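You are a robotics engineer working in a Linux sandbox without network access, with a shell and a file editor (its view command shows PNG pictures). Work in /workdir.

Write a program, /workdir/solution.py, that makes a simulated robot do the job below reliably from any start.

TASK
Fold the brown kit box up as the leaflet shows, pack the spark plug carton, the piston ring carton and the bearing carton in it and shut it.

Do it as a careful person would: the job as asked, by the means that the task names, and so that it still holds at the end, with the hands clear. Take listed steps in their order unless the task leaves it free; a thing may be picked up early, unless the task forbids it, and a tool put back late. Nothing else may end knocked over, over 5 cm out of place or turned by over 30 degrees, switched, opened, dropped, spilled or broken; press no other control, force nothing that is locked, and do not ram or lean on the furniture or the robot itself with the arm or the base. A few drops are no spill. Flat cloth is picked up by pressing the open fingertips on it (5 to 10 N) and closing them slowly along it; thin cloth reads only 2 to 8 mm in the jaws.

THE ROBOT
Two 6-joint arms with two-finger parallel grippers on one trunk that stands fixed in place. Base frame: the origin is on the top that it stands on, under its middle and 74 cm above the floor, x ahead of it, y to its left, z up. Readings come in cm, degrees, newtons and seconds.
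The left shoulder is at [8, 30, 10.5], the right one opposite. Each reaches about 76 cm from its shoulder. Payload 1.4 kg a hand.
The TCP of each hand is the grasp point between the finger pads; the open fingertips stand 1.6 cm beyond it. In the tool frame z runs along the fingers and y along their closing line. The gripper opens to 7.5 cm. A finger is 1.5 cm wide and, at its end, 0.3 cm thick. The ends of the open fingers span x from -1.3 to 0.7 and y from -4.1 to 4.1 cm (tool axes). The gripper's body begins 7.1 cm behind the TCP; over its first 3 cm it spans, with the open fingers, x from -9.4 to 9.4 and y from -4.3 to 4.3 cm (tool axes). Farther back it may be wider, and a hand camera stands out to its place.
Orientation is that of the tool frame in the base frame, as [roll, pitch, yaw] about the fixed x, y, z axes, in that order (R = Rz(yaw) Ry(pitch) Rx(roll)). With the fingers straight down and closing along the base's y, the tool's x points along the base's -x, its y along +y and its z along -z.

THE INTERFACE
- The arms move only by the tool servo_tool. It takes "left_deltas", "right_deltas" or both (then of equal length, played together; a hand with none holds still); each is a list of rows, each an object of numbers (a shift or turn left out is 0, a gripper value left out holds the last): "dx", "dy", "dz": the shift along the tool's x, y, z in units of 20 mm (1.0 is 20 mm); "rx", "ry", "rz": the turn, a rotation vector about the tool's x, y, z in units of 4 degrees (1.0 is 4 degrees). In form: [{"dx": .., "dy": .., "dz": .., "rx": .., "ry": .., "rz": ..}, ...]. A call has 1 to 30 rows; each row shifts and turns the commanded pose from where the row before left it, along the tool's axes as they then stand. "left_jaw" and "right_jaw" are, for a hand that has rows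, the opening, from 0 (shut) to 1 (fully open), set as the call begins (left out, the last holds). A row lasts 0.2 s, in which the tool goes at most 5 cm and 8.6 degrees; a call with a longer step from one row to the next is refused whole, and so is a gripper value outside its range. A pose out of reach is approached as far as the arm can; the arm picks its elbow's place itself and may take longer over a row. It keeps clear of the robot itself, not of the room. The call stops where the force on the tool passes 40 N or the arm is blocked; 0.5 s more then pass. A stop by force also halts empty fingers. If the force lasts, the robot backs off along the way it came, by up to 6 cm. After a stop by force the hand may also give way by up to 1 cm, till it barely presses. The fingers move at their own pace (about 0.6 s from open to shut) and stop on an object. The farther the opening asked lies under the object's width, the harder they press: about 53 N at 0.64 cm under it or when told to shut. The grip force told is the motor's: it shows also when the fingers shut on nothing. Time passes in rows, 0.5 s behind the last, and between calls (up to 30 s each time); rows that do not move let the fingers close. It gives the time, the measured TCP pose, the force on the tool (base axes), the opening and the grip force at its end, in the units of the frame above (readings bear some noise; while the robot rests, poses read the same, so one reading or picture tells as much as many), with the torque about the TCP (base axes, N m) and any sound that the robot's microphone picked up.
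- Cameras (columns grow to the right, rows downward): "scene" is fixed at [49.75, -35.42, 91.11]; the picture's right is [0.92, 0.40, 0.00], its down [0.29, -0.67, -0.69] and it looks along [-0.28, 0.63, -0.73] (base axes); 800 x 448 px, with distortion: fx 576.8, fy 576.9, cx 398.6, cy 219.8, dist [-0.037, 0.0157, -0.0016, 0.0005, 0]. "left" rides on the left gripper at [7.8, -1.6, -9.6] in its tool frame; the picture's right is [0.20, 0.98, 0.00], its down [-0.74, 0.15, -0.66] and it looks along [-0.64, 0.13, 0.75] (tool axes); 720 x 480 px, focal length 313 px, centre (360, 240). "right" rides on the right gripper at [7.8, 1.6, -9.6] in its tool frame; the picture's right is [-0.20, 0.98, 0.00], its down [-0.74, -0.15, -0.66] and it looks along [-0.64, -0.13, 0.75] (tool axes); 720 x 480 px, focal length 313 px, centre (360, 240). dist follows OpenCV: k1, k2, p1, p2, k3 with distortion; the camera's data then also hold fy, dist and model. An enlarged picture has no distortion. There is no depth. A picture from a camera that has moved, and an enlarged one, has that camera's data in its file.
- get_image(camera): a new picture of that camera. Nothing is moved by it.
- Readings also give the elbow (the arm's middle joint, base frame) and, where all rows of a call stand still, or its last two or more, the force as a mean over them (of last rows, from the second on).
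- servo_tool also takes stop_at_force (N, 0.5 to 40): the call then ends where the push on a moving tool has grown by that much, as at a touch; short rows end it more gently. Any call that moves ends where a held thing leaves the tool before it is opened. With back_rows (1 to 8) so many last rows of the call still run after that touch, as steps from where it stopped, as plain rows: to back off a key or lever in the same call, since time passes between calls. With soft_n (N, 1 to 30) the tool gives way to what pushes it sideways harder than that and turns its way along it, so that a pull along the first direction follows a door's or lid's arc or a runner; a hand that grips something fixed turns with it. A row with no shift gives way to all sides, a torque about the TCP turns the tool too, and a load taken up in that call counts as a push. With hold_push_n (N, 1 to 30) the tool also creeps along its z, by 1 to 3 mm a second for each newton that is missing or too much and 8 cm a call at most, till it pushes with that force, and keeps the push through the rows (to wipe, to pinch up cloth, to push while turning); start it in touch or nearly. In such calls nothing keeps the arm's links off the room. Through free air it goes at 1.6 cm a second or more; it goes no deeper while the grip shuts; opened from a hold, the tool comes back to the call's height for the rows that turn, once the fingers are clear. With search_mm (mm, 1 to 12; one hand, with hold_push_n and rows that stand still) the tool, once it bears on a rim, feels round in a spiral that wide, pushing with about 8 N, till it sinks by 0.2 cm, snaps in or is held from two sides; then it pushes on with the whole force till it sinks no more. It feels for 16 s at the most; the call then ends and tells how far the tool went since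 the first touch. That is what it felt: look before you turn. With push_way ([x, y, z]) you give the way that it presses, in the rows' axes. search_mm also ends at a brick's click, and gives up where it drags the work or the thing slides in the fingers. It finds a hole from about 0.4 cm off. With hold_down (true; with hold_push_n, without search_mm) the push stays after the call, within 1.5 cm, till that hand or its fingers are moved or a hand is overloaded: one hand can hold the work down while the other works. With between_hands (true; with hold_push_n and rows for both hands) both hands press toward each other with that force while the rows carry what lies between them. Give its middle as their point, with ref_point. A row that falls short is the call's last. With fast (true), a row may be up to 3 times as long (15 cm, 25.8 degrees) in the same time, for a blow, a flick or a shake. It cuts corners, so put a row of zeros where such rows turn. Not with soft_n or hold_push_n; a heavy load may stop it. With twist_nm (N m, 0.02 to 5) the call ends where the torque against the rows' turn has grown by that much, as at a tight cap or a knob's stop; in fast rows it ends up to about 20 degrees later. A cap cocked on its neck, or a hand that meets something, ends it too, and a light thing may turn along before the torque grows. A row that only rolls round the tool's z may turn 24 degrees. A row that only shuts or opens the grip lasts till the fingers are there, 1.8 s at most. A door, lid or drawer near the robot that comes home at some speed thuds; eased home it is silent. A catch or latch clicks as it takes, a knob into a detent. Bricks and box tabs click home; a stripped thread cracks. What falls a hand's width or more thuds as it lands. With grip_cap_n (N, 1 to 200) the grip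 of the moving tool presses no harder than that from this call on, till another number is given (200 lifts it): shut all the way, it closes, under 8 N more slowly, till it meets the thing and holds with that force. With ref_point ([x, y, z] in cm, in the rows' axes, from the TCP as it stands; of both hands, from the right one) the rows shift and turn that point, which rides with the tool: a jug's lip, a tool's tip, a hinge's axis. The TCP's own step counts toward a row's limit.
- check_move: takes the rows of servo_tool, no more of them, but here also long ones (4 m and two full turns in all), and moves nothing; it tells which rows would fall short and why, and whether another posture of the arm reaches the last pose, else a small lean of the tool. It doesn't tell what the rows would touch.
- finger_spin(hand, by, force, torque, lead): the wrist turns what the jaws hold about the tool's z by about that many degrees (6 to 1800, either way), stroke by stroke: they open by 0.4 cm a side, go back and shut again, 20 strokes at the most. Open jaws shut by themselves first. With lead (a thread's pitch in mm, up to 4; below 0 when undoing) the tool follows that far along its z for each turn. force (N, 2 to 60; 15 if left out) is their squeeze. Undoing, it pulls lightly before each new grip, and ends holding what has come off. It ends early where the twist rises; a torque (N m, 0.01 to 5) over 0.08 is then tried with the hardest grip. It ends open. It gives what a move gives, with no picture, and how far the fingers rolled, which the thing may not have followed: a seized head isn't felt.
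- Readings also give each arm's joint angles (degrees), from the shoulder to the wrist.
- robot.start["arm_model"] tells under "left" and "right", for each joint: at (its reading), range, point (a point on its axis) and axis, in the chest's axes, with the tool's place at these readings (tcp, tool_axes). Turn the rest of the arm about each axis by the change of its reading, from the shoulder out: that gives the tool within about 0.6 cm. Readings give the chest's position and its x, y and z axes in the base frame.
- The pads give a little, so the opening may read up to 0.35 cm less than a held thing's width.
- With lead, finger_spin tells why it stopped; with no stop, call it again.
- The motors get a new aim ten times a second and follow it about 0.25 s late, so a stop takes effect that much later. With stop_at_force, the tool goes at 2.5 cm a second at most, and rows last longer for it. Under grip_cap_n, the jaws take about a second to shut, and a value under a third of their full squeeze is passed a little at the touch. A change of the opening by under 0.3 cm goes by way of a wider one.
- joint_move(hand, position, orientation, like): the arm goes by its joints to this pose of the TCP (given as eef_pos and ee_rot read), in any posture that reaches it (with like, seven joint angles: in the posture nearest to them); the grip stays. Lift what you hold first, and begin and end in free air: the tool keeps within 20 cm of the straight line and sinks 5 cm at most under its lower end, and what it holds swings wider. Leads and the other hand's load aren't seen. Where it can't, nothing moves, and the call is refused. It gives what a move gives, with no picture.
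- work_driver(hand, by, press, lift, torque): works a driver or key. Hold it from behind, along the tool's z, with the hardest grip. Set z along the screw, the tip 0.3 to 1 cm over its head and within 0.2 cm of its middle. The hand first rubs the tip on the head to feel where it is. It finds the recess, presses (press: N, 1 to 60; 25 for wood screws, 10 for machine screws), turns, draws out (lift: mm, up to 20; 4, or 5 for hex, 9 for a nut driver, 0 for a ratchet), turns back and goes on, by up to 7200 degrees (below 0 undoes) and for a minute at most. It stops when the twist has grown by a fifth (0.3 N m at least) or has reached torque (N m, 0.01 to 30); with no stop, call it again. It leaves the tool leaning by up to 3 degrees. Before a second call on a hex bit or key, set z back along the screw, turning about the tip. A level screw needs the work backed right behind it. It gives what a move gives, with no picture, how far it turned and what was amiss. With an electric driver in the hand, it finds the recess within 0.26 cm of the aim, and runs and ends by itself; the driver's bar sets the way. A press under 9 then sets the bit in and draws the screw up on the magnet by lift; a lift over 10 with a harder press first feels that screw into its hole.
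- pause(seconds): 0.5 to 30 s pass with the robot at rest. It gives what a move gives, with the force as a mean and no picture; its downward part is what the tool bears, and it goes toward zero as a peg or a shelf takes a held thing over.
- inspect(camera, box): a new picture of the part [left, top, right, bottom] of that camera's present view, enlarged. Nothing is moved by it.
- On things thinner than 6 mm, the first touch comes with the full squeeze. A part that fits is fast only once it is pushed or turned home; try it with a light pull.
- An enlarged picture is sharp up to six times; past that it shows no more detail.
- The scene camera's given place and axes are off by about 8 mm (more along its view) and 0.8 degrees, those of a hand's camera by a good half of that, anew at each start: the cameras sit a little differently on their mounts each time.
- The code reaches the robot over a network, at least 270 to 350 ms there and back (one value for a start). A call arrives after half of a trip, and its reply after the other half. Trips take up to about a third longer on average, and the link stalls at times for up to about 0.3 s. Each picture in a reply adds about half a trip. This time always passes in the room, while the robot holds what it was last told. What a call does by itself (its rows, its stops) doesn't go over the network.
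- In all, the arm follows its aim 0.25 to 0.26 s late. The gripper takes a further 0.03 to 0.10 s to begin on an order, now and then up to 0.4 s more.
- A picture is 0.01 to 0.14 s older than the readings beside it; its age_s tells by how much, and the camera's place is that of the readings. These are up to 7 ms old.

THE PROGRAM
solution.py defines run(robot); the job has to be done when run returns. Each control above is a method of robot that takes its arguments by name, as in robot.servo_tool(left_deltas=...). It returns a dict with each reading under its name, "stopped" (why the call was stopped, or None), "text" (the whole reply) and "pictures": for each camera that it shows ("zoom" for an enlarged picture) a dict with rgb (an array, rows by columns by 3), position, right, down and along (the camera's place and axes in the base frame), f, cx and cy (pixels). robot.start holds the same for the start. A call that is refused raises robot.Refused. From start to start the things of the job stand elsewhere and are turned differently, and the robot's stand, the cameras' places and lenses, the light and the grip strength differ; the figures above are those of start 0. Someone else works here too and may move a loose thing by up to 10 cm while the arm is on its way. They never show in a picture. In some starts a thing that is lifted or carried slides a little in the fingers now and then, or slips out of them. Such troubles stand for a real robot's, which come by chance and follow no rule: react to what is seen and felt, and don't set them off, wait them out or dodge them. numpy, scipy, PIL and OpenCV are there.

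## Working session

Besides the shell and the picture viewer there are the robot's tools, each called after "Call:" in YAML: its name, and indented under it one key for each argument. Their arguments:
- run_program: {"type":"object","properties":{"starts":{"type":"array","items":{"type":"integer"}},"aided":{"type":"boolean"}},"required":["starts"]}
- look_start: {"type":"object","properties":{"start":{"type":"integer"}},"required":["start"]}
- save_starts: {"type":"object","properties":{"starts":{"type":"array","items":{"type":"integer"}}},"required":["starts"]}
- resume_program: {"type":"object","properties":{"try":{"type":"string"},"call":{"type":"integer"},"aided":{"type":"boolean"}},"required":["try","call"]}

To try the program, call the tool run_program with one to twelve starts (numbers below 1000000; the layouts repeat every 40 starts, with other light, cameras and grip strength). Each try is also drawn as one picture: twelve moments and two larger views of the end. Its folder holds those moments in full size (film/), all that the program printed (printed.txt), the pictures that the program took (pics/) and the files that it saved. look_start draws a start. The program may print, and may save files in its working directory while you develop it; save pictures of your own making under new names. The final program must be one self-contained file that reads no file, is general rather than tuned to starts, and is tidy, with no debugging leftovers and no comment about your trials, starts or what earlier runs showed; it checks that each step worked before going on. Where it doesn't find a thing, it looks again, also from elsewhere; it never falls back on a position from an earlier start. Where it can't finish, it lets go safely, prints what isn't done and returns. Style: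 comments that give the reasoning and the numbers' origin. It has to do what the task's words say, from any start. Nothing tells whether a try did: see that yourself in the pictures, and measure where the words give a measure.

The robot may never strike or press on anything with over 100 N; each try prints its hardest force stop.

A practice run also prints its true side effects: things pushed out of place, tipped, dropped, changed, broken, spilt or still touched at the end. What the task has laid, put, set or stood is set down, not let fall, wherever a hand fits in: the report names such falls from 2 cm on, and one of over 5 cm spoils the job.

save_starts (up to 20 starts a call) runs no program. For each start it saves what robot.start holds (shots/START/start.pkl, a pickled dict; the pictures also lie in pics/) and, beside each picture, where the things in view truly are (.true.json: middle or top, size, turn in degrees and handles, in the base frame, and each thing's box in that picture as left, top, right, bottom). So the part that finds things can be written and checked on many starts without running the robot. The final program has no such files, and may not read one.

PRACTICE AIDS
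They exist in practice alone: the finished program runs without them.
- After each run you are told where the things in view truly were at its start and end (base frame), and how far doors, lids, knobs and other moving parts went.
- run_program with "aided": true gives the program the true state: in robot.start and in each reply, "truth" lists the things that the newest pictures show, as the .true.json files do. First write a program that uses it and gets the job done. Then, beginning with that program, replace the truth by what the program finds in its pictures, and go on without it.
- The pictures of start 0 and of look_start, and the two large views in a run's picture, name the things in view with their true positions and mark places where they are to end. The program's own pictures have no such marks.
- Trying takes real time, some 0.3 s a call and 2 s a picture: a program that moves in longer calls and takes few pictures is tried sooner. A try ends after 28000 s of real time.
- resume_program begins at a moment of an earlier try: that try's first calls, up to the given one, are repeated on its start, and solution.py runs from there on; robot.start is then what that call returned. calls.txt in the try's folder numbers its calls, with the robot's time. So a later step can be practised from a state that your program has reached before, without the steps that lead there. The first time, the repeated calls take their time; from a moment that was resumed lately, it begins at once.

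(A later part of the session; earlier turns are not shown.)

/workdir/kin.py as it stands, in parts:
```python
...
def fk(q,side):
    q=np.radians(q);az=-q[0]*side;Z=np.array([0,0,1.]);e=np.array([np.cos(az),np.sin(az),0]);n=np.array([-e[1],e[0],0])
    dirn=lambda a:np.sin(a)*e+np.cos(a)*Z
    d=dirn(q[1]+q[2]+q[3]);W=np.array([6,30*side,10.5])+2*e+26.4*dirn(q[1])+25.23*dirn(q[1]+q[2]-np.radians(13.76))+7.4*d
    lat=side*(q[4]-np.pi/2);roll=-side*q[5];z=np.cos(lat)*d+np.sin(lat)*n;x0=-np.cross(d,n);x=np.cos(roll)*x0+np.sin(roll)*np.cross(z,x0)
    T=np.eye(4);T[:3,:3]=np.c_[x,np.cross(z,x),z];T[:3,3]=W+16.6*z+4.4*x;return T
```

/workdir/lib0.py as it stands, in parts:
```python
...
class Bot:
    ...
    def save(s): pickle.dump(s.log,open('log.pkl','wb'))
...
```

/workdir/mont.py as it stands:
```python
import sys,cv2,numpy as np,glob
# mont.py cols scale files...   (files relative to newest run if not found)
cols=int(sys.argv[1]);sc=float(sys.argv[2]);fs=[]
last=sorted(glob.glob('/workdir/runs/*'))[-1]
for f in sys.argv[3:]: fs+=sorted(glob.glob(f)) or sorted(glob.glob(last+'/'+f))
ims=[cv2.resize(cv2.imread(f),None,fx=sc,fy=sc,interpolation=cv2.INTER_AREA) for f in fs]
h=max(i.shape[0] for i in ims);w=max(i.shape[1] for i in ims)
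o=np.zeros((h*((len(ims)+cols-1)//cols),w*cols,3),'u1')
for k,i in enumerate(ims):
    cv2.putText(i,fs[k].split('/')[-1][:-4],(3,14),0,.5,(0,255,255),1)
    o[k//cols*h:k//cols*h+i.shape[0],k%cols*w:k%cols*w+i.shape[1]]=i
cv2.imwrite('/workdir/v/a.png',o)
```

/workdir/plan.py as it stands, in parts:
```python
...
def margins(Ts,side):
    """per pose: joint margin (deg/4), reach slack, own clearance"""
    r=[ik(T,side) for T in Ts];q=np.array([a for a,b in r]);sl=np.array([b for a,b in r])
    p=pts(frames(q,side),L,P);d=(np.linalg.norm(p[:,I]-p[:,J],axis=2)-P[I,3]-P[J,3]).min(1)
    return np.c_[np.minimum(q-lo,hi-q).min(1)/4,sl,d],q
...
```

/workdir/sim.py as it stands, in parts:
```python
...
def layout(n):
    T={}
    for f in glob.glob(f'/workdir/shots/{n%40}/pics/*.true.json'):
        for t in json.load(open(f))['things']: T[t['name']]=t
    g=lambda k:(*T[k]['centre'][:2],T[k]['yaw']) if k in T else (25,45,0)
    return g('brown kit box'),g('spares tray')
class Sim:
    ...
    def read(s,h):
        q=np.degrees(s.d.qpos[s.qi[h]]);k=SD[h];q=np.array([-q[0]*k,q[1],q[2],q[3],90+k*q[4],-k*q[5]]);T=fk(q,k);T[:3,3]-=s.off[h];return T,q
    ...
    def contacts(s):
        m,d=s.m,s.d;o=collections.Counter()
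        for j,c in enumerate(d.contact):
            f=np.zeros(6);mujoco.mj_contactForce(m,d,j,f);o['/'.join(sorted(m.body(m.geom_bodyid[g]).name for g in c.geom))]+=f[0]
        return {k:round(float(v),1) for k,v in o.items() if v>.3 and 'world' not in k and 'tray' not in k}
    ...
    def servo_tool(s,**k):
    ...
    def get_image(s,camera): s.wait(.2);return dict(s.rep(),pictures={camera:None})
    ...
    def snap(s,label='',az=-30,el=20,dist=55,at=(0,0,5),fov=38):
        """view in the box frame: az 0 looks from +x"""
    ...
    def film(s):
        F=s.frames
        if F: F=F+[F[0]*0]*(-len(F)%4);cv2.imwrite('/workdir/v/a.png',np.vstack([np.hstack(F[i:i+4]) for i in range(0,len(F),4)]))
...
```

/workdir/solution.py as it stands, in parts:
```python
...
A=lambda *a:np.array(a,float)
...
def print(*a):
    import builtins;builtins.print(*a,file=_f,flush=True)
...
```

View /workdir/v/a.png

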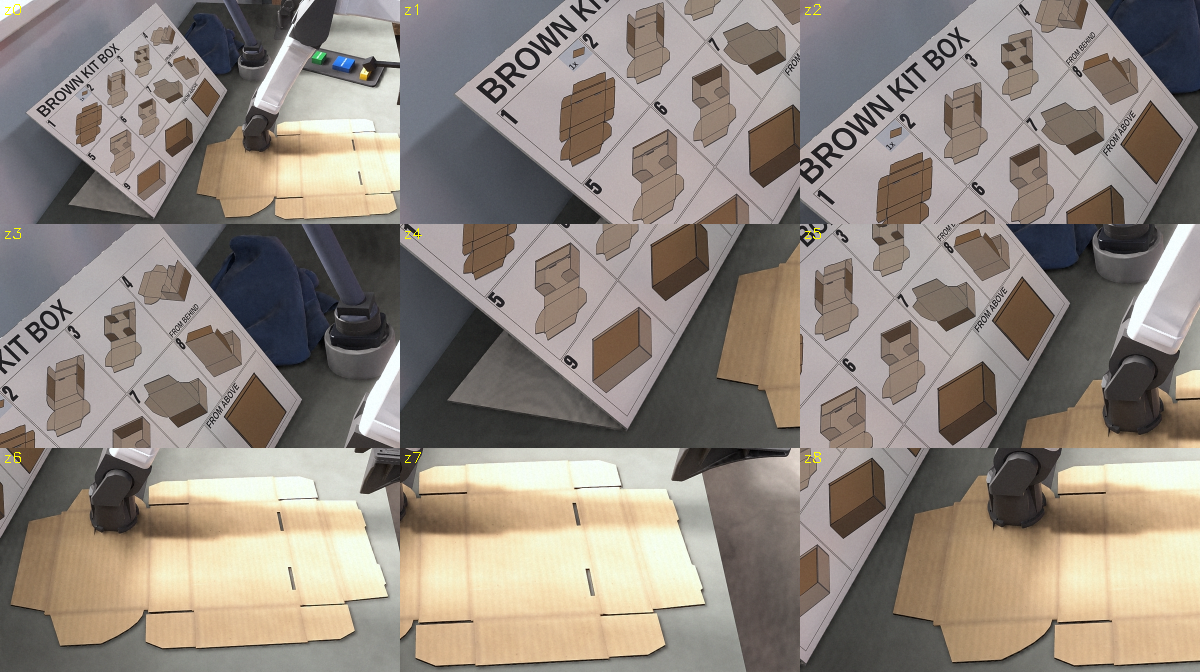

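```bash
mkdir -p /workdir/src /workdir/old; cd /workdir; cat > src/a_arm.py <<'EOF'
"""Folds the brown kit box up, packs the three cartons and shuts the lid.

Lengths are in cm, angles in degrees, forces in N. A pose is a 4 x 4 matrix.
"""
import itertools

import cv2
import numpy as np
from scipy import ndimage
from scipy.optimize import least_squares
from scipy.spatial.transform import Rotation

# ---------------------------------------------------------------- geometry

X, Y, Z = np.eye(3)


def vec(*values):
    return np.array(values, float)


def rot(axis, angle):
    return Rotation.from_rotvec(np.radians(angle) * np.asarray(axis, float)).as_matrix()


def pose(axes=np.eye(3), place=(0, 0, 0)):
    T = np.eye(4)
    T[:3, :3], T[:3, 3] = axes, place
    return T


def planar(x, y, yaw):
    return pose(rot(Z, yaw), (x, y, 0))


def shifted(T, by):
    return pose(T[:3, :3], T[:3, 3] + by)


def apply(T, points):
    return np.asarray(points, float) @ T[:3, :3].T + T[:3, 3]


def wrap(angle, period=360):
    return (angle + period / 2) % period - period / 2


def turn_vector(A, B):
    """The turn from pose A to pose B, about A's axes."""
    return Rotation.from_matrix(A[:3, :3].T @ B[:3, :3]).as_rotvec(degrees=True)


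def between(A, B, share):
    return pose(A[:3, :3] @ rot(turn_vector(A, B), share), A[:3, 3] + share * (B[:3, 3] - A[:3, 3]))


def sin(angle):
    return np.sin(np.radians(angle))


def cos(angle):
    return np.cos(np.radians(angle))


def atan2(y, x):
    return np.degrees(np.arctan2(y, x))


# ---------------------------------------------------------------- the arms

HANDS = ("left", "right")
SIDE = {"left": 1, "right": -1}
OTHER = {"left": "right", "right": "left"}
TIP = 1.6  # from the TCP to the fingertips
OPEN = 7.5

# Link lengths and joint ranges as robot.start["arm_model"] gives them. Both arms
# are written with the left arm's signs; the third of the seven readings never moves.
UPPER_ARM, FOREARM, FOREARM_KINK, WRIST, HAND_Z, HAND_X = 26.4, 25.23, 13.76, 7.4, 16.6, 4.4
JOINT_MIN = vec(-148, -88, 2, -88, 2, -118)
JOINT_MAX = vec(173, 118, 175, 88, 178, 118)
# N m per radian: the ratio of the torque readings to the joints' distance from their aim.
STIFFNESS = vec(80, 80, 80, 10, 10, 10)
# How far friction keeps each joint behind its aim in free air.
FRICTION_LAG = vec(0.2, 0.6, 0.4, 0.4, 0.4, 0.25)


def arm_root(hand):
    return vec(6, 30 * SIDE[hand], 10.5)


def joints(T, hand):
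    """Joint angles for a TCP pose. Out of reach, the elbow comes out straight."""
    side, x, z = SIDE[hand], T[:3, 0], T[:3, 2]
    wrist = T[:3, 3] - HAND_Z * z - HAND_X * x - arm_root(hand)
    heading = atan2(wrist[1], wrist[0])
    out, across = vec(cos(heading), sin(heading), 0), vec(-sin(heading), cos(heading), 0)
    pitch = atan2(z @ out, -z[2])
    swing = np.degrees(np.arcsin(np.clip(z @ across, -1, 1)))
    unrolled = cos(pitch) * out + sin(pitch) * Z
    roll = atan2(-unrolled @ T[:3, 1], unrolled @ x)
    far, high = wrist @ out - 2 - WRIST * sin(pitch), wrist[2] + WRIST * cos(pitch)
    bend = (far ** 2 + high ** 2 - UPPER_ARM ** 2 - FOREARM ** 2) / (2 * UPPER_ARM * FOREARM)
    bend = np.degrees(np.arccos(np.clip(bend, -1, 1)))
    shoulder = atan2(far, high) - atan2(FOREARM * sin(bend), UPPER_ARM + FOREARM * cos(bend))
    elbow = bend + FOREARM_KINK
    return vec(-side * heading, shoulder, elbow, 180 - pitch - shoulder - elbow, 90 + side * swing, -side * roll)


def link_frames(q, hand):
    """Frames (n, 7, 3, 4) of the root and the six links; mirror images for the right arm."""
    q = np.atleast_2d(q)[:, :, None]
    out, across = cos(q[:, 0]) * X - sin(q[:, 0]) * Y, sin(q[:, 0]) * X + cos(q[:, 0]) * Y

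    def tilted(angle):
        return sin(angle) * out + cos(angle) * Z

    upper, fore, last = np.cumsum(q[:, 1:4], 1).transpose(1, 0, 2)
    root = arm_root("left") + 0 * out
    shoulder = root + 2 * out
    elbow = shoulder + UPPER_ARM * tilted(upper)
    knuckle = elbow + FOREARM * tilted(fore - FOREARM_KINK)
    wrist = knuckle + WRIST * tilted(last)
    z = sin(q[:, 4]) * tilted(last) - cos(q[:, 4]) * across
    unrolled = tilted(last - 90)
    x = cos(q[:, 5]) * unrolled - sin(q[:, 5]) * np.cross(z, unrolled)
    links = [(X + 0 * out, Z + 0 * out, root), (out, Z + 0 * out, root),
             (tilted(upper + 90), tilted(upper), shoulder), (tilted(fore + 90), tilted(fore), elbow),
             (unrolled, tilted(last), knuckle), (unrolled, z, wrist), (x, z, wrist + HAND_Z * z + HAND_X * x)]
    frames = np.stack([np.stack([a, np.cross(c, a), c, p], 2) for a, c, p in links], 1)
    frames[:, :, 1] *= SIDE[hand]
    return frames


def tool_pose(q, hand):
    frame = link_frames(q, hand)[0, 6]
    return pose(frame[:, :3] * (1, SIDE[hand], 1), frame[:, 3])


def pushing(T, hand, force, at=(0, 0, TIP)):
    """The aim at which the soft arm stands at T while it pushes with force at a point of the tool."""
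    q = joints(T, hand)
    points = link_frames(q + np.vstack([np.zeros(6), 0.01 * np.eye(6)]), hand)[:, 6] @ vec(
        at[0], at[1] * SIDE[hand], at[2], 1)
    levers = (points[1:] - points[0]) / 100 / np.radians(0.01)
    return tool_pose(q + np.degrees(levers @ force / STIFFNESS), hand)


# Balls (link, x, y, z, radius) that wrap an arm, its hand and camera, and the pole between the arms.
BALLS = np.array(
    [(0, 0, 0, -7, 6), (1, 1, 0, -1, 5.5)]
    + [(2, 0, 0, z, 4) for z in (0, 5, 10, 15, 20)] + [(2, 0, y, 26.4, 4) for y in (-1.5, 1.5)]
    + [(3, -3, 0, 2, 4)] + [(3, -6, 0, z, 3.2) for z in (6, 10, 14, 18)]
    + [(3, -6, y, 24.5, 3.2) for y in (-1.3, 1.3)]
    + [(4, 0, 0, 2, 3.2), (4, -4, 0, 3.5, 3), (4, -7, 0, 7.4, 3.2), (4, -4, 0, 7.4, 3.2)]
    + [(5, 0, 0, 0, 3.3), (5, 0, 0, 3, 3.2), (6, -4.4, 0, -11, 3.4)]
    + [(6, x, y, -8.6, 2.3) for x in (-7.5, -4, -0.5) for y in (-2.3, 2.3)]
    + [(6, 8.5, -2, -11, 2.6), (6, 4, -1, -12, 1.5)]
    + [(6, -2.5, y, -5.5, 2.2) for y in (-4, 4)] + [(6, 0, 0, 0, 1)]
    + [(0, -6, -30, z - 10.5, 4.5 if z < 9 else 2.5) for z in range(0, 50, 4)], float)
BALL_LINK, BALL_RADIUS = BALLS[:, 0].astype(int), BALLS[:, 4]
OWN_PAIRS = np.nonzero((BALL_LINK[:, None] >= 5) & (BALL_LINK <= 2) | (BALL_LINK[:, None] >= 2) & (BALLS[:, 2] < -20))


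def ball_centres(q, hand):
    return np.einsum("nkij,kj->nki", link_frames(q, hand)[:, BALL_LINK], np.c_[BALLS[:, 1:4], np.ones(len(BALLS))])


def own_margin(q, hand):
    """The least room, in cm, to the joints' stops (4 degrees count 1), to full stretch and to the robot."""
    q = np.atleast_2d(q)
    bend = q[:, 2] - FOREARM_KINK
    slack = UPPER_ARM + FOREARM - np.hypot(UPPER_ARM + FOREARM * cos(bend), FOREARM * sin(bend))
    centres, (i, j) = ball_centres(q, hand), OWN_PAIRS
    gaps = np.linalg.norm(centres[:, i] - centres[:, j], axis=2) - BALL_RADIUS[i] - BALL_RADIUS[j]
    return min(np.minimum(q - JOINT_MIN, JOINT_MAX - q).min() / 4, slack.min(), gaps.min())


def arms_gap(q):
    """The least gap between the two arms; q gives each one posture, or one for every moment."""
    moving = BALL_LINK > 1
    left, right = (ball_centres(q[hand], hand)[:, moving] for hand in HANDS)
    radius = BALL_RADIUS[moving]
    return (np.linalg.norm(left[:, :, None] - right[:, None], axis=3) - radius[:, None] - radius).min()
EOF
python3 - <<'EOF'
import sys;sys.path.insert(0,'src')
from a_arm import *
import kin,time
rng=np.random.default_rng(0)
for h in HANDS:
    e=0
    for i in range(200):
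        q=np.array([rng.uniform(-60,60),rng.uniform(20,60),rng.uniform(40,100),rng.uniform(-20,80),rng.uniform(20,160),rng.uniform(-110,110)])
        T=kin.fk(q,SIDE[h]);e=max(e,abs(T-tool_pose(q,h)).max(),abs(joints(T,h)-q).max())
    print(e)
t=time.time();[joints(T,h) for i in range(100)];print((time.time()-t)*10,'ms');t=time.time();[tool_pose(q,h) for i in range(100)];print((time.time()-t)*10)
for r in (20,25,30,35,40,45): print(r,joints(pose(np.diag([1.,-1,-1]),(6+r,30,1.6)),'left').round())
EOF
cat runs/018_start15/solution.py | sed -n '/^def exp/,$p'; head -c 3500 runs/018_start15/out.txt
```

```text
180.00000000000006
180.00000000000006
0.039560794830322266 ms
0.25399208068847656
20 [ -0. -22. 147.  54.  90.  -0.]
25 [ -0.  -9. 139.  50.  90.  -0.]
30 [ -0.   2. 128.  50.  90.  -0.]
35 [ -0.  13. 116.  51.  90.  -0.]
40 [ -0.  23. 103.  55.  90.  -0.]
45 [-0. 33. 87. 60. 90. -0.]
def exp(b):
  h='right'
  for G,share in((14,.3),(19,.35),(24,.35)):
    B=b.B=b.box(); R=B[:3,:3]
    W=lambda *p:(b.B@[*p,1])[:3]
    def inner(t,x,z,w=7.5,D=0,share=0,y=0):
        Rl=rot(R[:,1],t)@rot(Z,48)@DOWN
        k=np.sign(Rl[:,1]@R[:,0])
        p=A(0,-k*w/2,1.6)
        return ff(pose(Rl,W(x,y,z)-Rl@p),h,-D*Z,A(0,-k*w*(.5-share),1.6))
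    b.go(right=inner(3,7.6,4),right_jaw=1); b.pic('scene');b.pic(h)
    b.go(right=inner(3,7.6,.3),step=1,still=2)
    b.go(right=inner(3,7.6,0.2,D=28,share=share),step=1,still=2,tag='down')
    b.go(right=inner(3,7.6,0.2,6.7,D=28,share=share),right_jaw=0,grip_cap_n=G,step=1,still=6,tag='grip');b.pic(h)
    for t in (0,-3,-7,-14,-21,-28,-35,-42,-49):
        b.go(right=inner(t,7.6,0.2,b.last[h+'_opening'],D=28),turn=4,still=0,tag='turn%d'%t)
        if t in(-14,-35):b.pic(h)
        if b.last[h+'_opening']<4: break
    b.pic(h);b.pic('scene')
    b.go(right=inner(t,7.6,0,7.5,D=5),right_jaw=1,still=3,tag='open')
    b.go(right=inner(t,7.6,4),still=3,tag='back')
    b.pic(h);b.pic('scene')
    b.note(b.r.pause(seconds=5),'p');b.say('pause',[h])
    if t==-49:break
5 down r c[11.9,0.17,-4.52] r[11.66,-0.17,0.14] F[-2.6,0.8,27.5] o7.45 g0.1 M[0.13,-0.17,0.06] | [27.0, -10.2, 0.2] 138.0 0 {}
6 grip r c[11.44,0.19,-4.48] r[11.42,-0.21,0.15] F[0.2,-0.1,27.6] o6.61 g14.2 M[0.1,0.43,0.01] | [26.7, -10.0, 0.2] 138.0 0 {}
8 turn0 r c[11.96,0.18,-4.16] r[11.42,-0.11,0.19] F[2.1,-1.0,27.9] o6.59 g13.1 M[0.05,1.08,0.0] | [26.7, -10.0, 0.2] 138.0 0 {'right side': 2.7}
9 turn-3 r c[11.46,0.34,-3.96] r[11.37,-0.03,0.34] F[2.1,-0.9,27.9] o6.59 g12.5 M[0.11,1.07,0.05] | [26.7, -10.0, 0.2] 138.0 0 {'right side': 6.7}
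10 turn-7 r c[10.82,0.52,-3.76] r[11.28,-0.03,0.54] F[1.9,0.8,29.6] o6.55 g11.2 M[0.05,1.14,-0.07] | [26.7, -10.0, 0.2] 138.0 0 {'right side': 11.6}
11 turn-14 r c[9.7,0.67,-3.55] r[11.09,-0.12,0.97] F[2.2,0.6,27.4] o6.46 g14.4 M[0.09,0.96,-0.02] | [26.7, -10.0, 0.2] 138.0 0 {'right side': 20.6}
13 turn-21 r c[8.59,0.63,-3.54] r[10.86,-0.08,1.26] F[2.0,0.6,26.2] o6.37 g9.2 M[-0.01,0.84,-0.08] | [26.7, -10.0, 0.2] 138.0 0 {'right side': 29.3}
14 turn-28 r c[7.53,0.42,-3.73] r[10.63,-0.19,1.63] F[2.6,0.1,26.6] o6.23 g9.4 M[0.02,0.69,-0.04] | [26.7, -10.0, 0.2] 138.0 0 {'right side': 38.0}
15 turn-35 r c[6.48,0.06,-4.14] r[10.59,-0.23,1.78] F[2.4,1.2,24.1] o5.4 g7.3 M[0.02,0.45,-0.09] | [26.9, -10.2, 0.2] 138.0 0 {'right side': 41.8}
17 turn-42 r c[5.12,-0.4,-5.0] r[9.53,-0.25,0.81] F[3.0,0.8,21.6] o1.94 g0.0 M[0.07,0.01,-0.05] | [27.1, -10.4, 0.2] 138.0 0 {'right side': 14.5, 'front wall': 0.8}
20 open r c[9.7,-0.07,1.2] r[11.43,-0.25,3.15] F[2.2,-0.7,5.4] o7.42 g0.0 M[-0.05,-0.08,0.03] | [27.1, -10.4, 0.2] 138.0 0 {'right side': 13.8, 'front wall': 0.7}
21 back r c[10.39,0.0,6.51] r[10.66,0.08,6.29] F[-0.2,-0.9,-0.7] o7.49 g0.0 M[0.02,-0.04,0.0] | [27.3, -10.8, 0.2] 137.0 0 {'right side': 13.9}
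24 pause r c[10.39,0.0,6.51] r[10.64,0.07,6.31] F[-0.1,-0.7,-0.6] o7.49 g0.2 M[-0.02,-0.03,0.02] | [27.3, -10.8, 0.2] 137.0 0 {'right side': 13.9}
29 down r c[11.74,0.27,-4.48] r[11.58,-0.05,0.13] F[-2.1,-0.2,28.2] o7.45 g0.0 M[0.16,-0.13,0.03] | [27.3, -10.8, 0.2] 137.0 0 {'right side': 13.9}
30 grip r c[11.3,0.28,-4.43] r[11.45,-0.06,0.11] F[0.6,-0.2,27.8] o6.43 g15.1 M[0.14,0.33,0.02] | [27.0, -10.5, 0.2] 137.0 0 {'right side': 14.0}
32 turn0 r c[11.87,0.27,-4.11] r[11.42,-0.16,0.28] F[1.0,0.9,26.8] o6.37 g16.3 M[-0.01,0.93,-0.05] | [27.0, -10.5, 0.2] 137.0 0 {'right side': 17.7}
33 turn-3 r c[11.34,0.44,-3.92] r[11.32,0.01,0.36] F[1.6,-0.4,27.7] o6.35 g15.1 M[0.07,0.9,0.01] | [27.0, -10.5, 0.2] 137.0 0 {'right side': 21.3}
34 turn-7 r c[10.68,0.61,-3.71] r[11.23,-0.04,0.6] F[1.0,-0.7,27.2] o6.28 g15.8 M[0.02,0.84,0.03] | [27.0, -10.5, 0.2] 137.0 0 {'right side': 26.6}
35 turn-14 r c[9.55,0.76,-3.52] r[11.34,-0.15,0.98] F[1.7,0.7,27.6] o5.62 g11.4 M[0.02,0.69,-0.06] | [27.0, -10.5, 0.2] 137.0 0 {'right side': 35.3}
37 turn-21 r c[8.08,0.68,-3.65] r[11.53,-0.11,1.2] F[3.2,-1.2,25.7] o4.88 g15.4 M[0.1,0.61,0.18] | [27.0, -10.5, 0.2] 137.0 0 {'right side': 41.3}
38 turn-28 r c[6.63,0.4,-4.08] r[11.29,-0.13,1.45] F[5.6,0.6,24.8] o4.82 g16.3 M[0.01,0.37,-0.05] | [27.0, -10.5, 0.2] 137.0 0 {'right side': 49.2}
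39 turn-35 r c[5.67,0.02,-4.54] r[11.07,-0.16,1.67] F[5.6,0.9,24.6] o4.79 g14.7 M[-0.03,0.28,0.0] | [27.0, -10.5, 0.2] 137.0 0 {'right side': 56.2}
41 turn-42 r c[4.81,-0.41,-5.17] r[10.81,-0.11,1.84] F[5.6,-0.7,24.8] o4.75 g15.9 M[-0.04,0.15,-0.03] | [27.0, -10.5, 0.2] 137.0 0 {'right side': 62.9}
42 turn-49 r c[4.08,-0.81,-5.96] r[10.51,-0.13,1.99] F[6.4,0.5,22.9] o4.68 g16.4 M[-0.01,-0.02,-0.05] | [27.0, -
```

```bash
cd /workdir; sed -i 's/unrolled = cos(pitch) \* out + sin(pitch) \* Z/unrolled = -cos(pitch) * out - sin(pitch) * Z/; s/unrolled = tilted(last - 90)/unrolled = tilted(last + 90)/' src/a_arm.py
python3 - <<'EOF'
import sys;sys.path.insert(0,'src')
from a_arm import *
import kin,time,plan
rng=np.random.default_rng(0)
for h in HANDS:
    e=0
    for i in range(200):
        q=np.array([rng.uniform(-60,60),rng.uniform(20,60),rng.uniform(40,100),rng.uniform(-20,80),rng.uniform(20,160),rng.uniform(-110,110)])
        T=kin.fk(q,SIDE[h]);e=max(e,abs(T-tool_pose(q,h)).max(),abs(joints(T,h)-q).max(),abs(plan.margins([T],SIDE[h])[0].min()-own_margin(q,h)))
    print(e)
for r in (10,15,20,25,30,35,40,45): print(r,joints(pose(np.diag([-1.,1,-1]),(6+r,30,1.6)),'left').round())
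EOF
python3 mont.py 3 0.55 'runs/025_start15/pics/0[5-6]*right.png' >/dev/null; ls runs/025_start15/pics | head -30; cat runs/025_start15/out.txt | cut -c1-260 | head -12
```

```text
1.2789769243681803e-13
1.8474111129762605e-13
10 [ -0. -25. 149.  56.  90.  -0.]
15 [ -0. -12. 141.  51.  90.  -0.]
20 [ -0.  -0. 131.  50.  90.  -0.]
25 [ -0.  10. 119.  51.  90.  -0.]
30 [ -0.  20. 106.  54.  90.  -0.]
35 [-0. 30. 91. 59. 90. -0.]
40 [-0. 42. 72. 66. 90. -0.]
45 [-0. 57. 45. 78. 90. -0.]
064_scene.json
064_scene.png
065_right.json
065_right.png
069_right.json
069_right.png
071_right.json
071_right.png
074_right.json
074_right.png
081_right.json
081_right.png
088_right.json
088_right.png
4 at r c[11.58,-0.0,0.97] r[11.59,-0.23,1.54] F[0.5,0.3,0.6] o4.48 g0.1 M[0.02,-0.01,0.01] | [27.2, -10.9, 0.2] 137.0 0 {'right side': 35.7}
6 grip r c[10.15,-0.0,1.95] r[9.26,-0.23,2.84] F[1.1,-1.7,2.8] o0.77 g12.8 M[-0.11,0.17,-0.11] | [28.4, -12.1, 0.1] 136.0 0 {'right side': 56.8}
8 bend r c[7.86,-0.0,1.68] r[7.5,-0.16,2.64] F[-0.3,1.6,3.4] o0.25 g22.0 M[-0.02,0.12,-0.03] | [27.2, -10.6, 0.2] 137.0 0 {'right side': 127.8}
10 back r c[9.62,0.0,2.09] r[9.86,-0.33,3.31] F[0.6,1.5,4.8] o0.25 g21.6 M[0.05,-0.07,0.04] | [27.2, -10.5, 0.2] 137.0 0 {'right side': 77.1}
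11 open r c[9.62,0.0,2.09] r[9.68,-0.21,2.76] F[0.3,0.2,1.1] o3.74 g0.0 M[0.02,-0.04,0.01] | [27.2, -10.5, 0.2] 137.0 0 {'right side': 68.2}
13 bend r c[7.45,-0.0,1.21] r[7.05,-0.0,2.12] F[1.1,1.7,3.6] o0.29 g26.0 M[0.1,0.36,0.04] | [27.6, -10.7, 0.4] 138.0 1 {'right side': 141.1, 'right front ear': -7.9, 'right back ear': -8.0, 'left side': 1.4}
15 back r c[9.27,0.0,2.15] r[8.91,-0.22,2.65] F[-0.6,1.0,0.7] o0.23 g23.6 M[0.06,-0.01,0.05] | [27.6, -10.8, 0.2] 137.0 0 {'right side': 86.3, 'right front ear': -1.1, 'right back ear': -1.0, 'left side': 1.2}
16 open r c[9.27,0.0,2.15] r[8.91,-0.19,2.56] F[-0.3,0.8,0.5] o3.74 g0.1 M[0.04,-0.03,0.01] | [27.6, -10.8, 0.2] 137.0 0 {'right side': 78.7, 'right front ear': -1.1, 'right back ear': -1.0, 'left side': 1.2}
18 bend r c[7.3,-0.0,0.9] r[7.08,0.1,2.29] F[1.7,2.6,6.4] o0.59 g26.4 M[-0.14,0.69,-0.04] | [27.7, -10.8, 0.5] 138.0 2 {'right side': 145.0, 'right back ear': -15.5, 'right front ear': -15.4, 'left side': 2.2}
20 back r c[9.16,0.0,2.15] r[8.78,-0.05,2.47] F[-0.8,1.4,0.9] o0.25 g21.3 M[0.01,-0.06,0.01] | [27.7, -10.9, 0.2] 137.0 0 {'right side': 88.9, 'right back ear': -7.8, 'right front ear': -7.6, 'left side': 1.1}
21 open r c[9.16,0.0,2.15] r[8.79,-0.02,2.43] F[-0.8,1.7,-0.2] o3.74 g0.1 M[0.01,-0.0,0.06] | [27.7, -10.9, 0.2] 137.0 0 {'right side': 83.8, 'right back ear': -7.8, 'right front ear': -7.6, 'left side': 1.1}
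23 rev r c[9.83,-0.0,2.03] r[9.41,0.04,2.35] F[-1.4,2.2,0.0] o0.23 g28.2 M[0.02,-0.01,0.03] | [27.6, -11.0, 0.2] 137.0 0 {'right side': 69.1, 'right back ear': -7.8, 'right front ear': -7.6, 'left side': 1.1}
```

View /workdir/runs/025_start15/film.png

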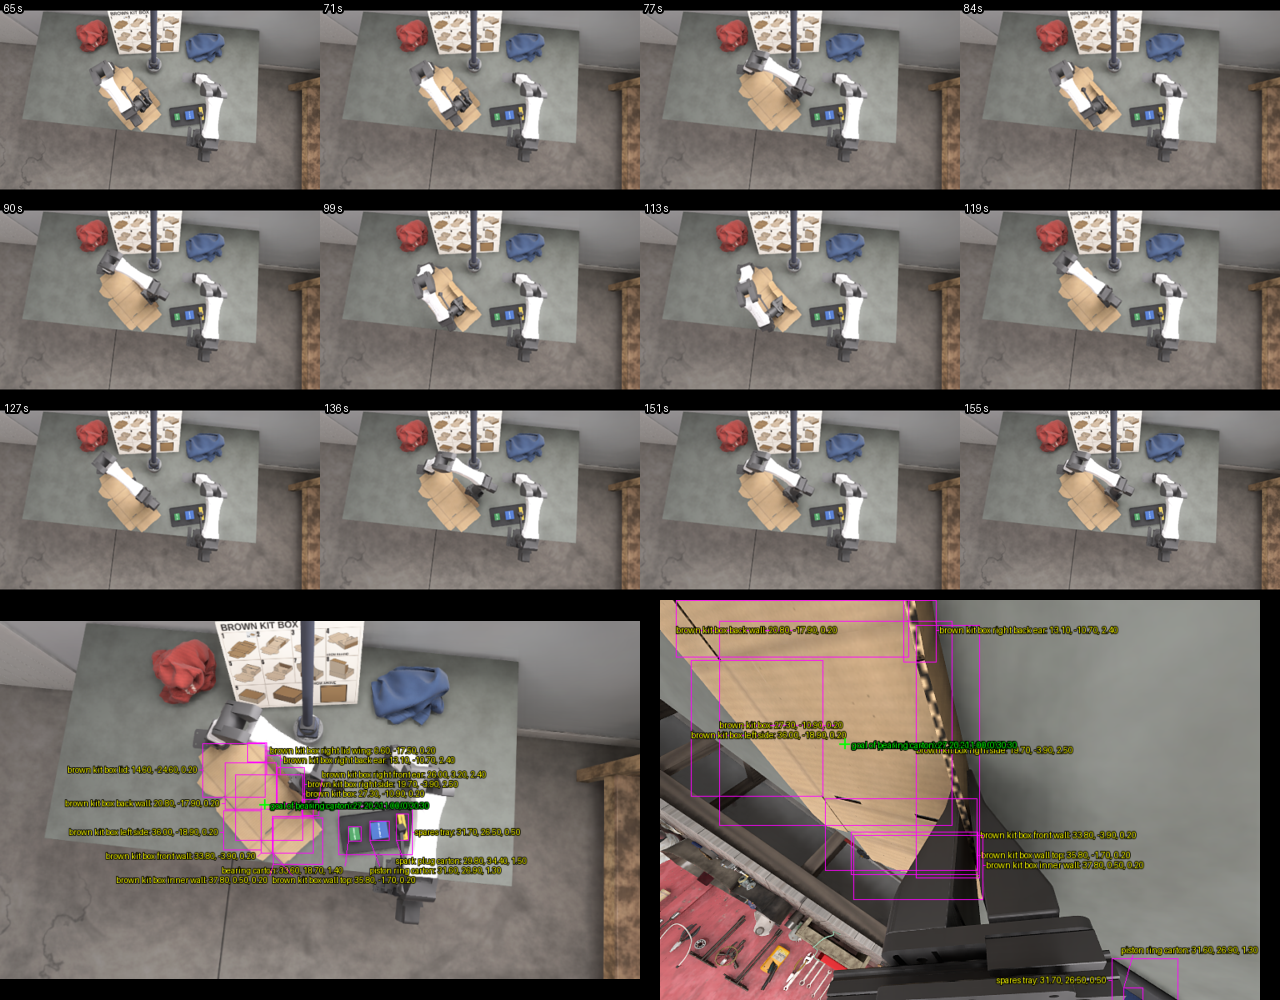

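```bash
cd /workdir; cat > src/b_box.py <<'EOF'


# ---------------------------------------------------------------- the blank

# Measured on rectified pictures of the flat blank. Its frame stands under the middle of
# the floor, with y from the front wall to the lid. The creases lie in the card's mid-plane.
CARD = 0.3
HALF_WIDTH, HALF_DEPTH, WALL = 9.15, 6.9, 5.31


def both_halves(half):
    return half + [(-x, y) for x, y in reversed(half)]


def blank_panels():
    """name: (parent, middle of the crease, heading from the crease into the panel, outline)."""
    panels = {
        "floor": (None, (0, 0), 0, both_halves([(9.15, -6.9), (9.15, 6.9)])),
        "front wall": ("floor", (0, -6.9), -90, both_halves([(9.25, -12.21), (9.25, -6.9)])),
        "wall top": ("front wall", (0, -12.21), -90, both_halves([(8.85, -12.88), (8.85, -12.21)])),
        "inner wall": ("wall top", (0, -12.88), -90, both_halves([(8.55, -17.95), (8.82, -12.88)])),
        "back wall": ("floor", (0, 6.9), 90, both_halves([(9.15, 6.9), (9.15, 12.22)])),
        "lid": ("back wall", (0, 12.22), 90, both_halves([(8.68, 12.22), (8.68, 25.02)])),
        "lid flap": ("lid", (0, 25.02), 90, both_halves([(8.2, 25.02), (7.05, 29.5)])),
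    }
    wall = vec((9.15, -6.57), (14.46, -6.57), (14.46, 6.57), (9.15, 6.57))
    ear = vec((9.4, 6.57), (14.3, 6.57), (14.3, 10.55), (13.25, 12.55), (9.4, 12.55))
    wing = vec((8.7, 12.9), (10.3, 13.7), (11.7, 15.2), (13.2, 17.8), (13.2, 22.55), (8.7, 24.3))
    for side, s in (("left", -1), ("right", 1)):
        panels[f"{side} side"] = ("floor", (9.15 * s, 0), 90 - 90 * s, (wall * (s, 1))[::s])
        panels[f"{side} lid wing"] = ("lid", (8.68 * s, 20.2), 90 - 90 * s, (wing * (s, 1))[::s])
        for end, e in (("front", -1), ("back", 1)):
            panels[f"{side} {end} ear"] = (f"{side} side", (11.85 * s, 6.57 * e), 90 * e, (ear * (s, e))[::s * e])
    return panels


PANELS = blank_panels()
FOLDS = list(PANELS)[1:]
# A crease's frame: x into the unfolded panel, y along the crease, z to the inside of the box.
CREASES = {name: pose(rot(Z, heading), (*middle, CARD / 2)) for name, (_, middle, heading, _) in PANELS.items()}


class Box:
    """Where the box stands (x, y, heading) and how far each crease is folded."""

    def __init__(self, place, angles=None):
        self.place = vec(*place)
        self.angles = {**dict.fromkeys(FOLDS, 0.0), **(angles or {})}
        self.frame = planar(*place)

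    def crease(self, name):
        return self.panel(PANELS[name][0]) @ CREASES[name]

    def panel(self, name):
        """Takes the points of the flat blank to where this panel is now."""
        if name == "floor":
            return self.frame
        return self.crease(name) @ pose(rot(-Y, self.angles[name])) @ np.linalg.inv(CREASES[name])

    def at(self, place):
        return Box(place, self.angles)

    def folded(self, angles):
        return Box(self.place, {**self.angles, **angles})
EOF
cat > src/c_rig.py <<'EOF'


# ---------------------------------------------------------------- moving


class Trouble(Exception):
    """A move that did not go as planned; the step may be tried again."""


def wrist_terms(T, hand):
    """Bearing, distance and height of the fingertips from the arm's root; the wrist's pitch, swing and roll."""
    q, tip = joints(T, hand), apply(T, TIP * Z) - arm_root(hand) * (1, 1, 0)
    return vec(-SIDE[hand] * atan2(tip[1], tip[0]), np.hypot(*tip[:2]), tip[2], 180 - q[1:4].sum(), q[4], q[5])


def from_wrist_terms(terms, hand):
    """The pose for wrist_terms. High up the wrist cannot point down, so the fingers tip outward as needed."""
    bearing, distance, height, pitch, swing, roll = terms
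    for pitch in pitch + np.arange(0, 90, 2):
        frames = link_frames(vec(0, 0, 90, 90 - pitch, swing, roll), "left")[0]
        aside = (frames[6] @ vec(0, 0, TIP, 1) - frames[5, :, 3])[1]
        heading = bearing + np.degrees(np.arcsin(np.clip(aside / distance, -1, 1)))
        axes = tool_pose(vec(heading, 0, 90, 90 - pitch, swing, roll), hand)[:3, :3]
        tip = arm_root(hand) * (1, 1, 0) + vec(distance * cos(bearing), -SIDE[hand] * distance * sin(bearing), height)
        T = pose(axes, tip - TIP * axes[:, 2])
        if joints(T, hand)[3] < JOINT_MAX[3] - 6:
            break
    return T


class Arms:
    """Moves the hands through true poses: it allows for the joints' zero errors and their friction."""

    def __init__(self, robot):
        self.robot, self.reply = robot, robot.start
        self.zero_error = {hand: np.zeros(6) for hand in HANDS}
        self.aim = {hand: self.read_joints(hand) for hand in HANDS}
        self.sent = {hand: tool_pose(self.aim[hand], hand) for hand in HANDS}
        self.lead = {hand: np.zeros(6) for hand in HANDS}
        self.heard = ""

    def read_joints(self, hand):
        axes = Rotation.from_euler("xyz", self.reply[hand + "_ee_rot"], degrees=True).as_matrix()
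        return joints(pose(axes, self.reply[hand + "_eef_pos"]), hand)

    def posture(self, hand):
        return self.read_joints(hand) + self.zero_error[hand]

    def pose(self, hand):
        return tool_pose(self.posture(hand), hand)

    def aimed(self, hand):
        return tool_pose(self.aim[hand] + self.zero_error[hand], hand)

    def opening(self, hand):
        return self.reply[hand + "_opening"]

    def force(self, hand):
        return vec(*self.reply.get(hand + "_mean force", self.reply[hand + "_contact_force"]))

    def move(self, ways, jaws=None, grip=None, step=3.0, turn=7.0, still=0):
        """Plays lists of poses for one hand or both; jaws gives openings in cm, set as the move begins."""
        jaws = jaws or {}
        ways = {hand: [self.aimed(hand), *ways.get(hand, [])] for hand in {**ways, **jaws}}
        legs = max(2, *map(len, ways.values()))
        ways = {hand: way + way[-1:] * (legs - len(way)) for hand, way in ways.items()}
        path = []
        for leg in range(legs - 1):
            ends = {hand: way[leg:leg + 2] for hand, way in ways.items()}
            rows = max(max(np.linalg.norm((B - A)[:3, 3]) / step, np.linalg.norm(turn_vector(A, B)) / turn)
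                       for A, B in ends.values())
            for share in np.linspace(0, 1, int(rows) + 2)[1:]:
                path.append({hand: between(A, B, share) for hand, (A, B) in ends.items()})
        path += path[-1:] * still
        orders = {hand + "_jaw": float(np.clip(width / OPEN, 0, 1)) for hand, width in jaws.items()}
        if grip:
            orders["grip_cap_n"] = grip
        for first in range(0, len(path), 30):
            rows = {hand + "_deltas": [self.row(hand, poses[hand]) for poses in path[first:first + 30]]
                    for hand in ways}
            self.play(ways, **rows, **orders)

    def row(self, hand, T):
        """The next row toward T. Each joint's aim leads by its friction lag, the way it last went."""
        q = joints(T, hand) - self.zero_error[hand]
        change = np.clip(2 * (q - self.aim[hand]), -FRICTION_LAG, FRICTION_LAG)
        self.lead[hand] = np.clip(self.lead[hand] + change, -FRICTION_LAG, FRICTION_LAG)
        self.aim[hand], last = q, self.sent[hand]
        goal = tool_pose(q + self.lead[hand], hand)
        shift, turn = last[:3, :3].T @ (goal - last)[:3, 3], turn_vector(last, goal)
        # A row may go 5 cm and 8.6 degrees; what is over is made up in the next.
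        shift, turn = shift / max(1, np.linalg.norm(shift) / 4.9), turn / max(1, np.linalg.norm(turn) / 8.5)
        self.sent[hand] = last @ pose(rot(turn, 1), shift)
        return dict(zip(("dx", "dy", "dz", "rx", "ry", "rz"), map(float, (*shift / 2, *turn / 4))))

    def play(self, hands, **orders):
        self.reply = self.robot.servo_tool(**orders)
        self.heard += self.reply["text"]
        if self.reply["stopped"] or "out of reach" in self.reply["text"]:
            # After a stop the robot counts the next rows from where the hands have got to.
            for hand in hands:
                self.aim[hand], self.lead[hand] = self.read_joints(hand), np.zeros(6)
                self.sent[hand] = tool_pose(self.aim[hand], hand)
            raise Trouble(self.reply["stopped"] or "a pose was out of reach")

    def route(self, hand, goal, height):
        """A way to goal with the fingertips at this height, clear of the robot and the other arm."""
        start, end = wrist_terms(self.aimed(hand), hand), wrist_terms(goal, hand)
        other = self.posture(OTHER[hand])
        best = (-np.inf, None)
        for outward, aside in ((0, 0), (4, 0), (-4, 0), (0, 15), (8, 0), (5, 15), (-5, 15), (0, 30), (12, 0), (6, 30)):
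            count = 2 + int(max(abs(end - start) * (1, 2, 0, 1, 1, 1)) + 4 * abs(outward) + 2 * aside) // 18
            way = []
            for share in np.linspace(0, 1, count):
                terms = start + share * (end - start) + sin(180 * share) * vec(-aside, outward, 0, 0, 0, 0)
                terms[2] = max(terms[2], height)
                way.append(from_wrist_terms(terms, hand))
            q = np.array([joints(T, hand) for T in way])
            room = min(own_margin(q, hand), arms_gap({hand: q, OTHER[hand]: other}))
            if room > best[0] + 0.2:
                best = (room, way)
            if room > 1.4:
                break
        return best[1] + [goal]

    def travel(self, hand, goal, height=8.5, jaw=None):
        self.move({hand: self.route(hand, goal, height)}, {} if jaw is None else {hand: jaw}, step=4.5, turn=8)
EOF
cat > src/e_fold.py <<'EOF'


# ---------------------------------------------------------------- folding

DOWN = np.diag([-1.0, 1, -1])


class Hold:
    """A hand at a crease: fingers down, closing across it, with the camera toward one end (flip),
    tipped along it by tilt. Places are in the crease's frame; lean is toward its x."""

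    def __init__(self, hand, frame, flip, tilt=0):
        self.hand, self.frame, self.flip, self.tilt = hand, frame, flip, tilt

    def at(self, x, z, lean=0, finger=0, y=0, push=None):
        """The pose with the point of the tips' line that is finger cm from its middle at (x, y, z)."""
        axes = rot(Y, lean) @ rot(X, self.tilt) @ rot(Z, -90 * self.flip) @ DOWN
        # The tips are 1.2 cm wide, and a tipped hand leads with a corner.
        point = vec(-0.6 * self.flip * np.sign(self.tilt), finger * self.flip, TIP)
        T = self.frame @ pose(axes, vec(x, y, z) - axes @ point)
        return T if push is None else pushing(T, self.hand, self.frame[:3, :3] @ vec(push[0], 0, push[1]), point)

    def along(self, angle, radius, above=0, **rest):
        """The pose with the fingers along a panel folded by angle, their tips radius from the crease."""
        return self.at(radius * cos(angle) - above * sin(angle), radius * sin(angle) + above * cos(angle),
                       90 - angle, **rest)

    def room(self, poses):
        return own_margin([joints(T, self.hand) for T in poses], self.hand)
EOF
cat > src/dev.py <<'EOF'


# ---- development only
import pickle, builtins
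from PIL import Image
np.set_printoptions(precision=2, suppress=True, linewidth=200)
_out = []
def print(*a):
    if not _out: _out.append(open('out.txt', 'w'))
    builtins.print(*a, file=_out[0], flush=True)
DQ15 = {'left': vec(-2.7, 1, .4, .3, -4.2, -4), 'right': vec(-.9, .1, .2, .6, -.2, -3)}
short = lambda n: ''.join(w[0] for w in n.split()) if n != 'lid' else n
class Spy:
    def __init__(s, robot):
        s.r, s.start, s.Refused, s.truth, s.log, s.local = robot, robot.start, robot.Refused, {}, [], type(robot).__name__ == 'Sim'
        s.note('start', robot.start, {})
    def note(s, name, r, k):
        if 'left_eef_pos' in r: s.last = r
        s.now = {t['name'].replace('brown kit box ', ''): t for t in r.get('truth', [])}; s.truth.update(s.now)
        s.log.append(dict(name=name, read={k: v for k, v in s.last.items() if k not in ('pictures', 'truth', 'text')}, truth=s.now, pics=r['pictures'], args=k))
        extra = [l for l in r['text'].split('\n') if l and not l.startswith(('clock', 'left_', 'right_', 'chest', 'left joints', 'right joints', 'stops so'))]
        if extra and name == 'servo_tool': print('  !', len(s.log) - 1, [e[:200] for e in extra])
        return r
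    def __getattr__(s, name): return lambda **k: s.note(name, getattr(s.r, name)(**k), k)
    def box(s):
        b = s.truth['brown kit box']; return Box((*b['centre'][:2], b['yaw']), {n: s.truth[n]['now'] for n in FOLDS if n in s.truth})
    def say(s, tag, *hs, **view):
        a = s.arms; Bi = np.linalg.inv(s.box().frame); b = s.now.get('brown kit box', {}); f = lambda v: str(np.round(v, 1).tolist()).replace(' ', '')
        print(len(s.log) - 1, tag, *[f"{h[0]} c{f(apply(Bi @ a.aimed(h), TIP * Z))} r{f(apply(Bi @ a.pose(h), TIP * Z))} F{f(Bi[:3, :3] @ a.force(h))} o{a.opening(h)}" for h in hs], '|', f(b.get('centre', 0)), b.get('yaw'), b.get('tilt') or '',
              ' '.join(f"{short(k)}={t['now']:.0f}" for k, t in s.now.items() if abs(t.get('now', 0)) > 1.5), s.r.contacts() if s.local and view.pop('c', 0) else '')
        if s.local and view: s.r.snap(tag, **view)
    def zoom(s, P, rad, name=None):
        if s.local: return
        c = s.__dict__.get('sc') or s.start['pictures'].get('scene') or s.get_image(camera='scene')['pictures']['scene']; s.sc = c
        d = np.asarray(P) - c['position']; z = d @ c['along']; u = d @ c['right'] / z * c['f'] + c['cx']; v = d @ c['down'] / z * c['f'] + c['cy']; k = rad / z * c['f']
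        r = s.inspect(camera='scene', box=[int(max(0, u - k)), int(max(0, v - k)), int(min(800, u + k)), int(min(448, v + k))])
        if name: Image.fromarray(r['pictures']['zoom']['rgb']).save(name + '.png')
    def see(s, *cams):
        for c in cams or ['scene']: s.get_image(camera=c)
        return s.box()
def run(robot):
    s = Spy(robot); s.arms = a = Arms(s)
    if not s.local: a.zero_error = DQ15
    try: exp(s, a)
    except Trouble as e: print('TROUBLE', e)
    finally:
        print('clock', s.last['clock'])
        if not s.local: pickle.dump(s.log, open('log.pkl', 'wb'))
def best_hold(frame, keys, hands=HANDS, tilts=(0, -10, 10, -20, 20)):
    c = [Hold(h, frame, f, t) for h in hands for f in (1, -1) for t in tilts]
    r = [min(3, k.room(keys(k))) - abs(k.tilt) / 30 for k in c]; k = c[int(np.argmax(r))]
    print('hold', k.hand, k.flip, k.tilt, round(k.room(keys(k)), 1)); return k
def park(a, h): a.travel(h, from_wrist_terms(vec(-10, 30, 16, 10, 90, 0), h))
EOF
cat > mk <<'EOF'
#!/bin/bash
# mk exp.py [out]: experiment build
cd /workdir; cat src/[a-f]_*.py src/dev.py $1 > ${2:-solution.py}
EOF
cat > ls.py <<'EOF'
"""ls.py exp.py [k=v ...]: run an experiment on the replica; exp.py may define setup(**k)->Sim"""
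import sys,os,runpy,subprocess
sys.path.insert(0,'/workdir');import sim
d=f'/tmp/ls{os.getpid()}';os.makedirs(d);subprocess.run(['/workdir/mk',sys.argv[1],d+'/s.py']);os.chdir(d)
P={k:eval(v) for k,v in (a.split('=',1) for a in sys.argv[2:])}
g=runpy.run_path('s.py',dict(P=P,Sim=sim.Sim,layout=sim.layout));r=g['setup']()
try: g['run'](r)
finally: r.film();print(open('out.txt').read())
EOF
chmod +x mk; mkdir -p x; cat > x/side.py <<'EOF'
P=globals().get('P',{})
def setup(): return Sim(*layout(15),err=P.get('err',0),seed=P.get('seed',0))
def pinch(s,a,k,width,angle,top,grip=14,press=28,gap=.7,y=0):
    h=k.hand; x=width*cos(angle)+gap-OPEN; x=max(x,-1.7)
    a.travel(h,k.at(x,3.5,3,-OPEN/2,y),jaw=OPEN)
    a.move({h:[k.at(x,.2,3,-OPEN/2,y)]},step=1,still=1)
    down=lambda w:pushing(k.at(x,0.05,3,-w/2,y),h,-press*Z,(0,-.2*w*k.flip,TIP))
    a.move({h:[down(OPEN)]},step=1,still=1);s.say('down',h)
    w=width*cos(angle)-x
    a.move({h:[down(w)]},{h:0},grip=grip,step=1,still=6);s.say('grip',h)
    w=a.opening(h)
    a.move({h:[k.at(x,0.05,-t,-w/2,y,push=(0,-press)) for t in np.linspace(0,top,7)]},turn=P.get('turn',5));s.say('top',h,az=-80,at=(9,0,2),dist=30,c=1)
    a.move({h:[k.at(x,0,-top,-OPEN/2,y,push=(0,-4))]},{h:OPEN},still=2)
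    a.move({h:[k.at(x,3,-top,-OPEN/2,y)]});s.say('off',h)
def exp(s,a):
    b=s.see()
    k=best_hold(b.crease('right side'),lambda k:[k.along(t,2) for t in(55,90,145)])
    for top in P.get('tops',(55,)):
        b=s.see();k.frame=b.crease('right side')
        pinch(s,a,k,WALL,b.angles['right side'],top,grip=P.get('grip',14))
EOF
time python3 ls.py x/side.py
```

```text
hold right 1 -20 2.7
5 down r c[10.4,6.8,-4.4] r[11.4,-0.1,0.3] F[-2.7,-1.6,33.4] o7.46 | [27.0,-10.2,0.1] 138   
6 grip r c[9.6,6.8,-4.3] r[11.1,-0.1,0.3] F[4.0,-3.1,31.6] o6.65 | [26.7,-9.9,0.1] 138   
7 top r c[6.1,2.8,-5.1] r[10.5,-0.2,2.7] F[7.3,4.4,27.0] o4.89 | [27.5,-10.8,0.1] 138  rs=58 {'base/right finger-1': 2.8, 'right finger1/right side': 25.2, 'right finger-1/right side': 19.0}
9 off r c[10.7,-0.7,6.3] r[10.8,-0.9,6.5] F[1.9,0.5,-2.7] o7.5 | [27.7,-11.0,0.2] 138  rs=26 
clock 15.460000000001832

real	0m4.294s
user	0m4.336s
sys	0m0.076s
```

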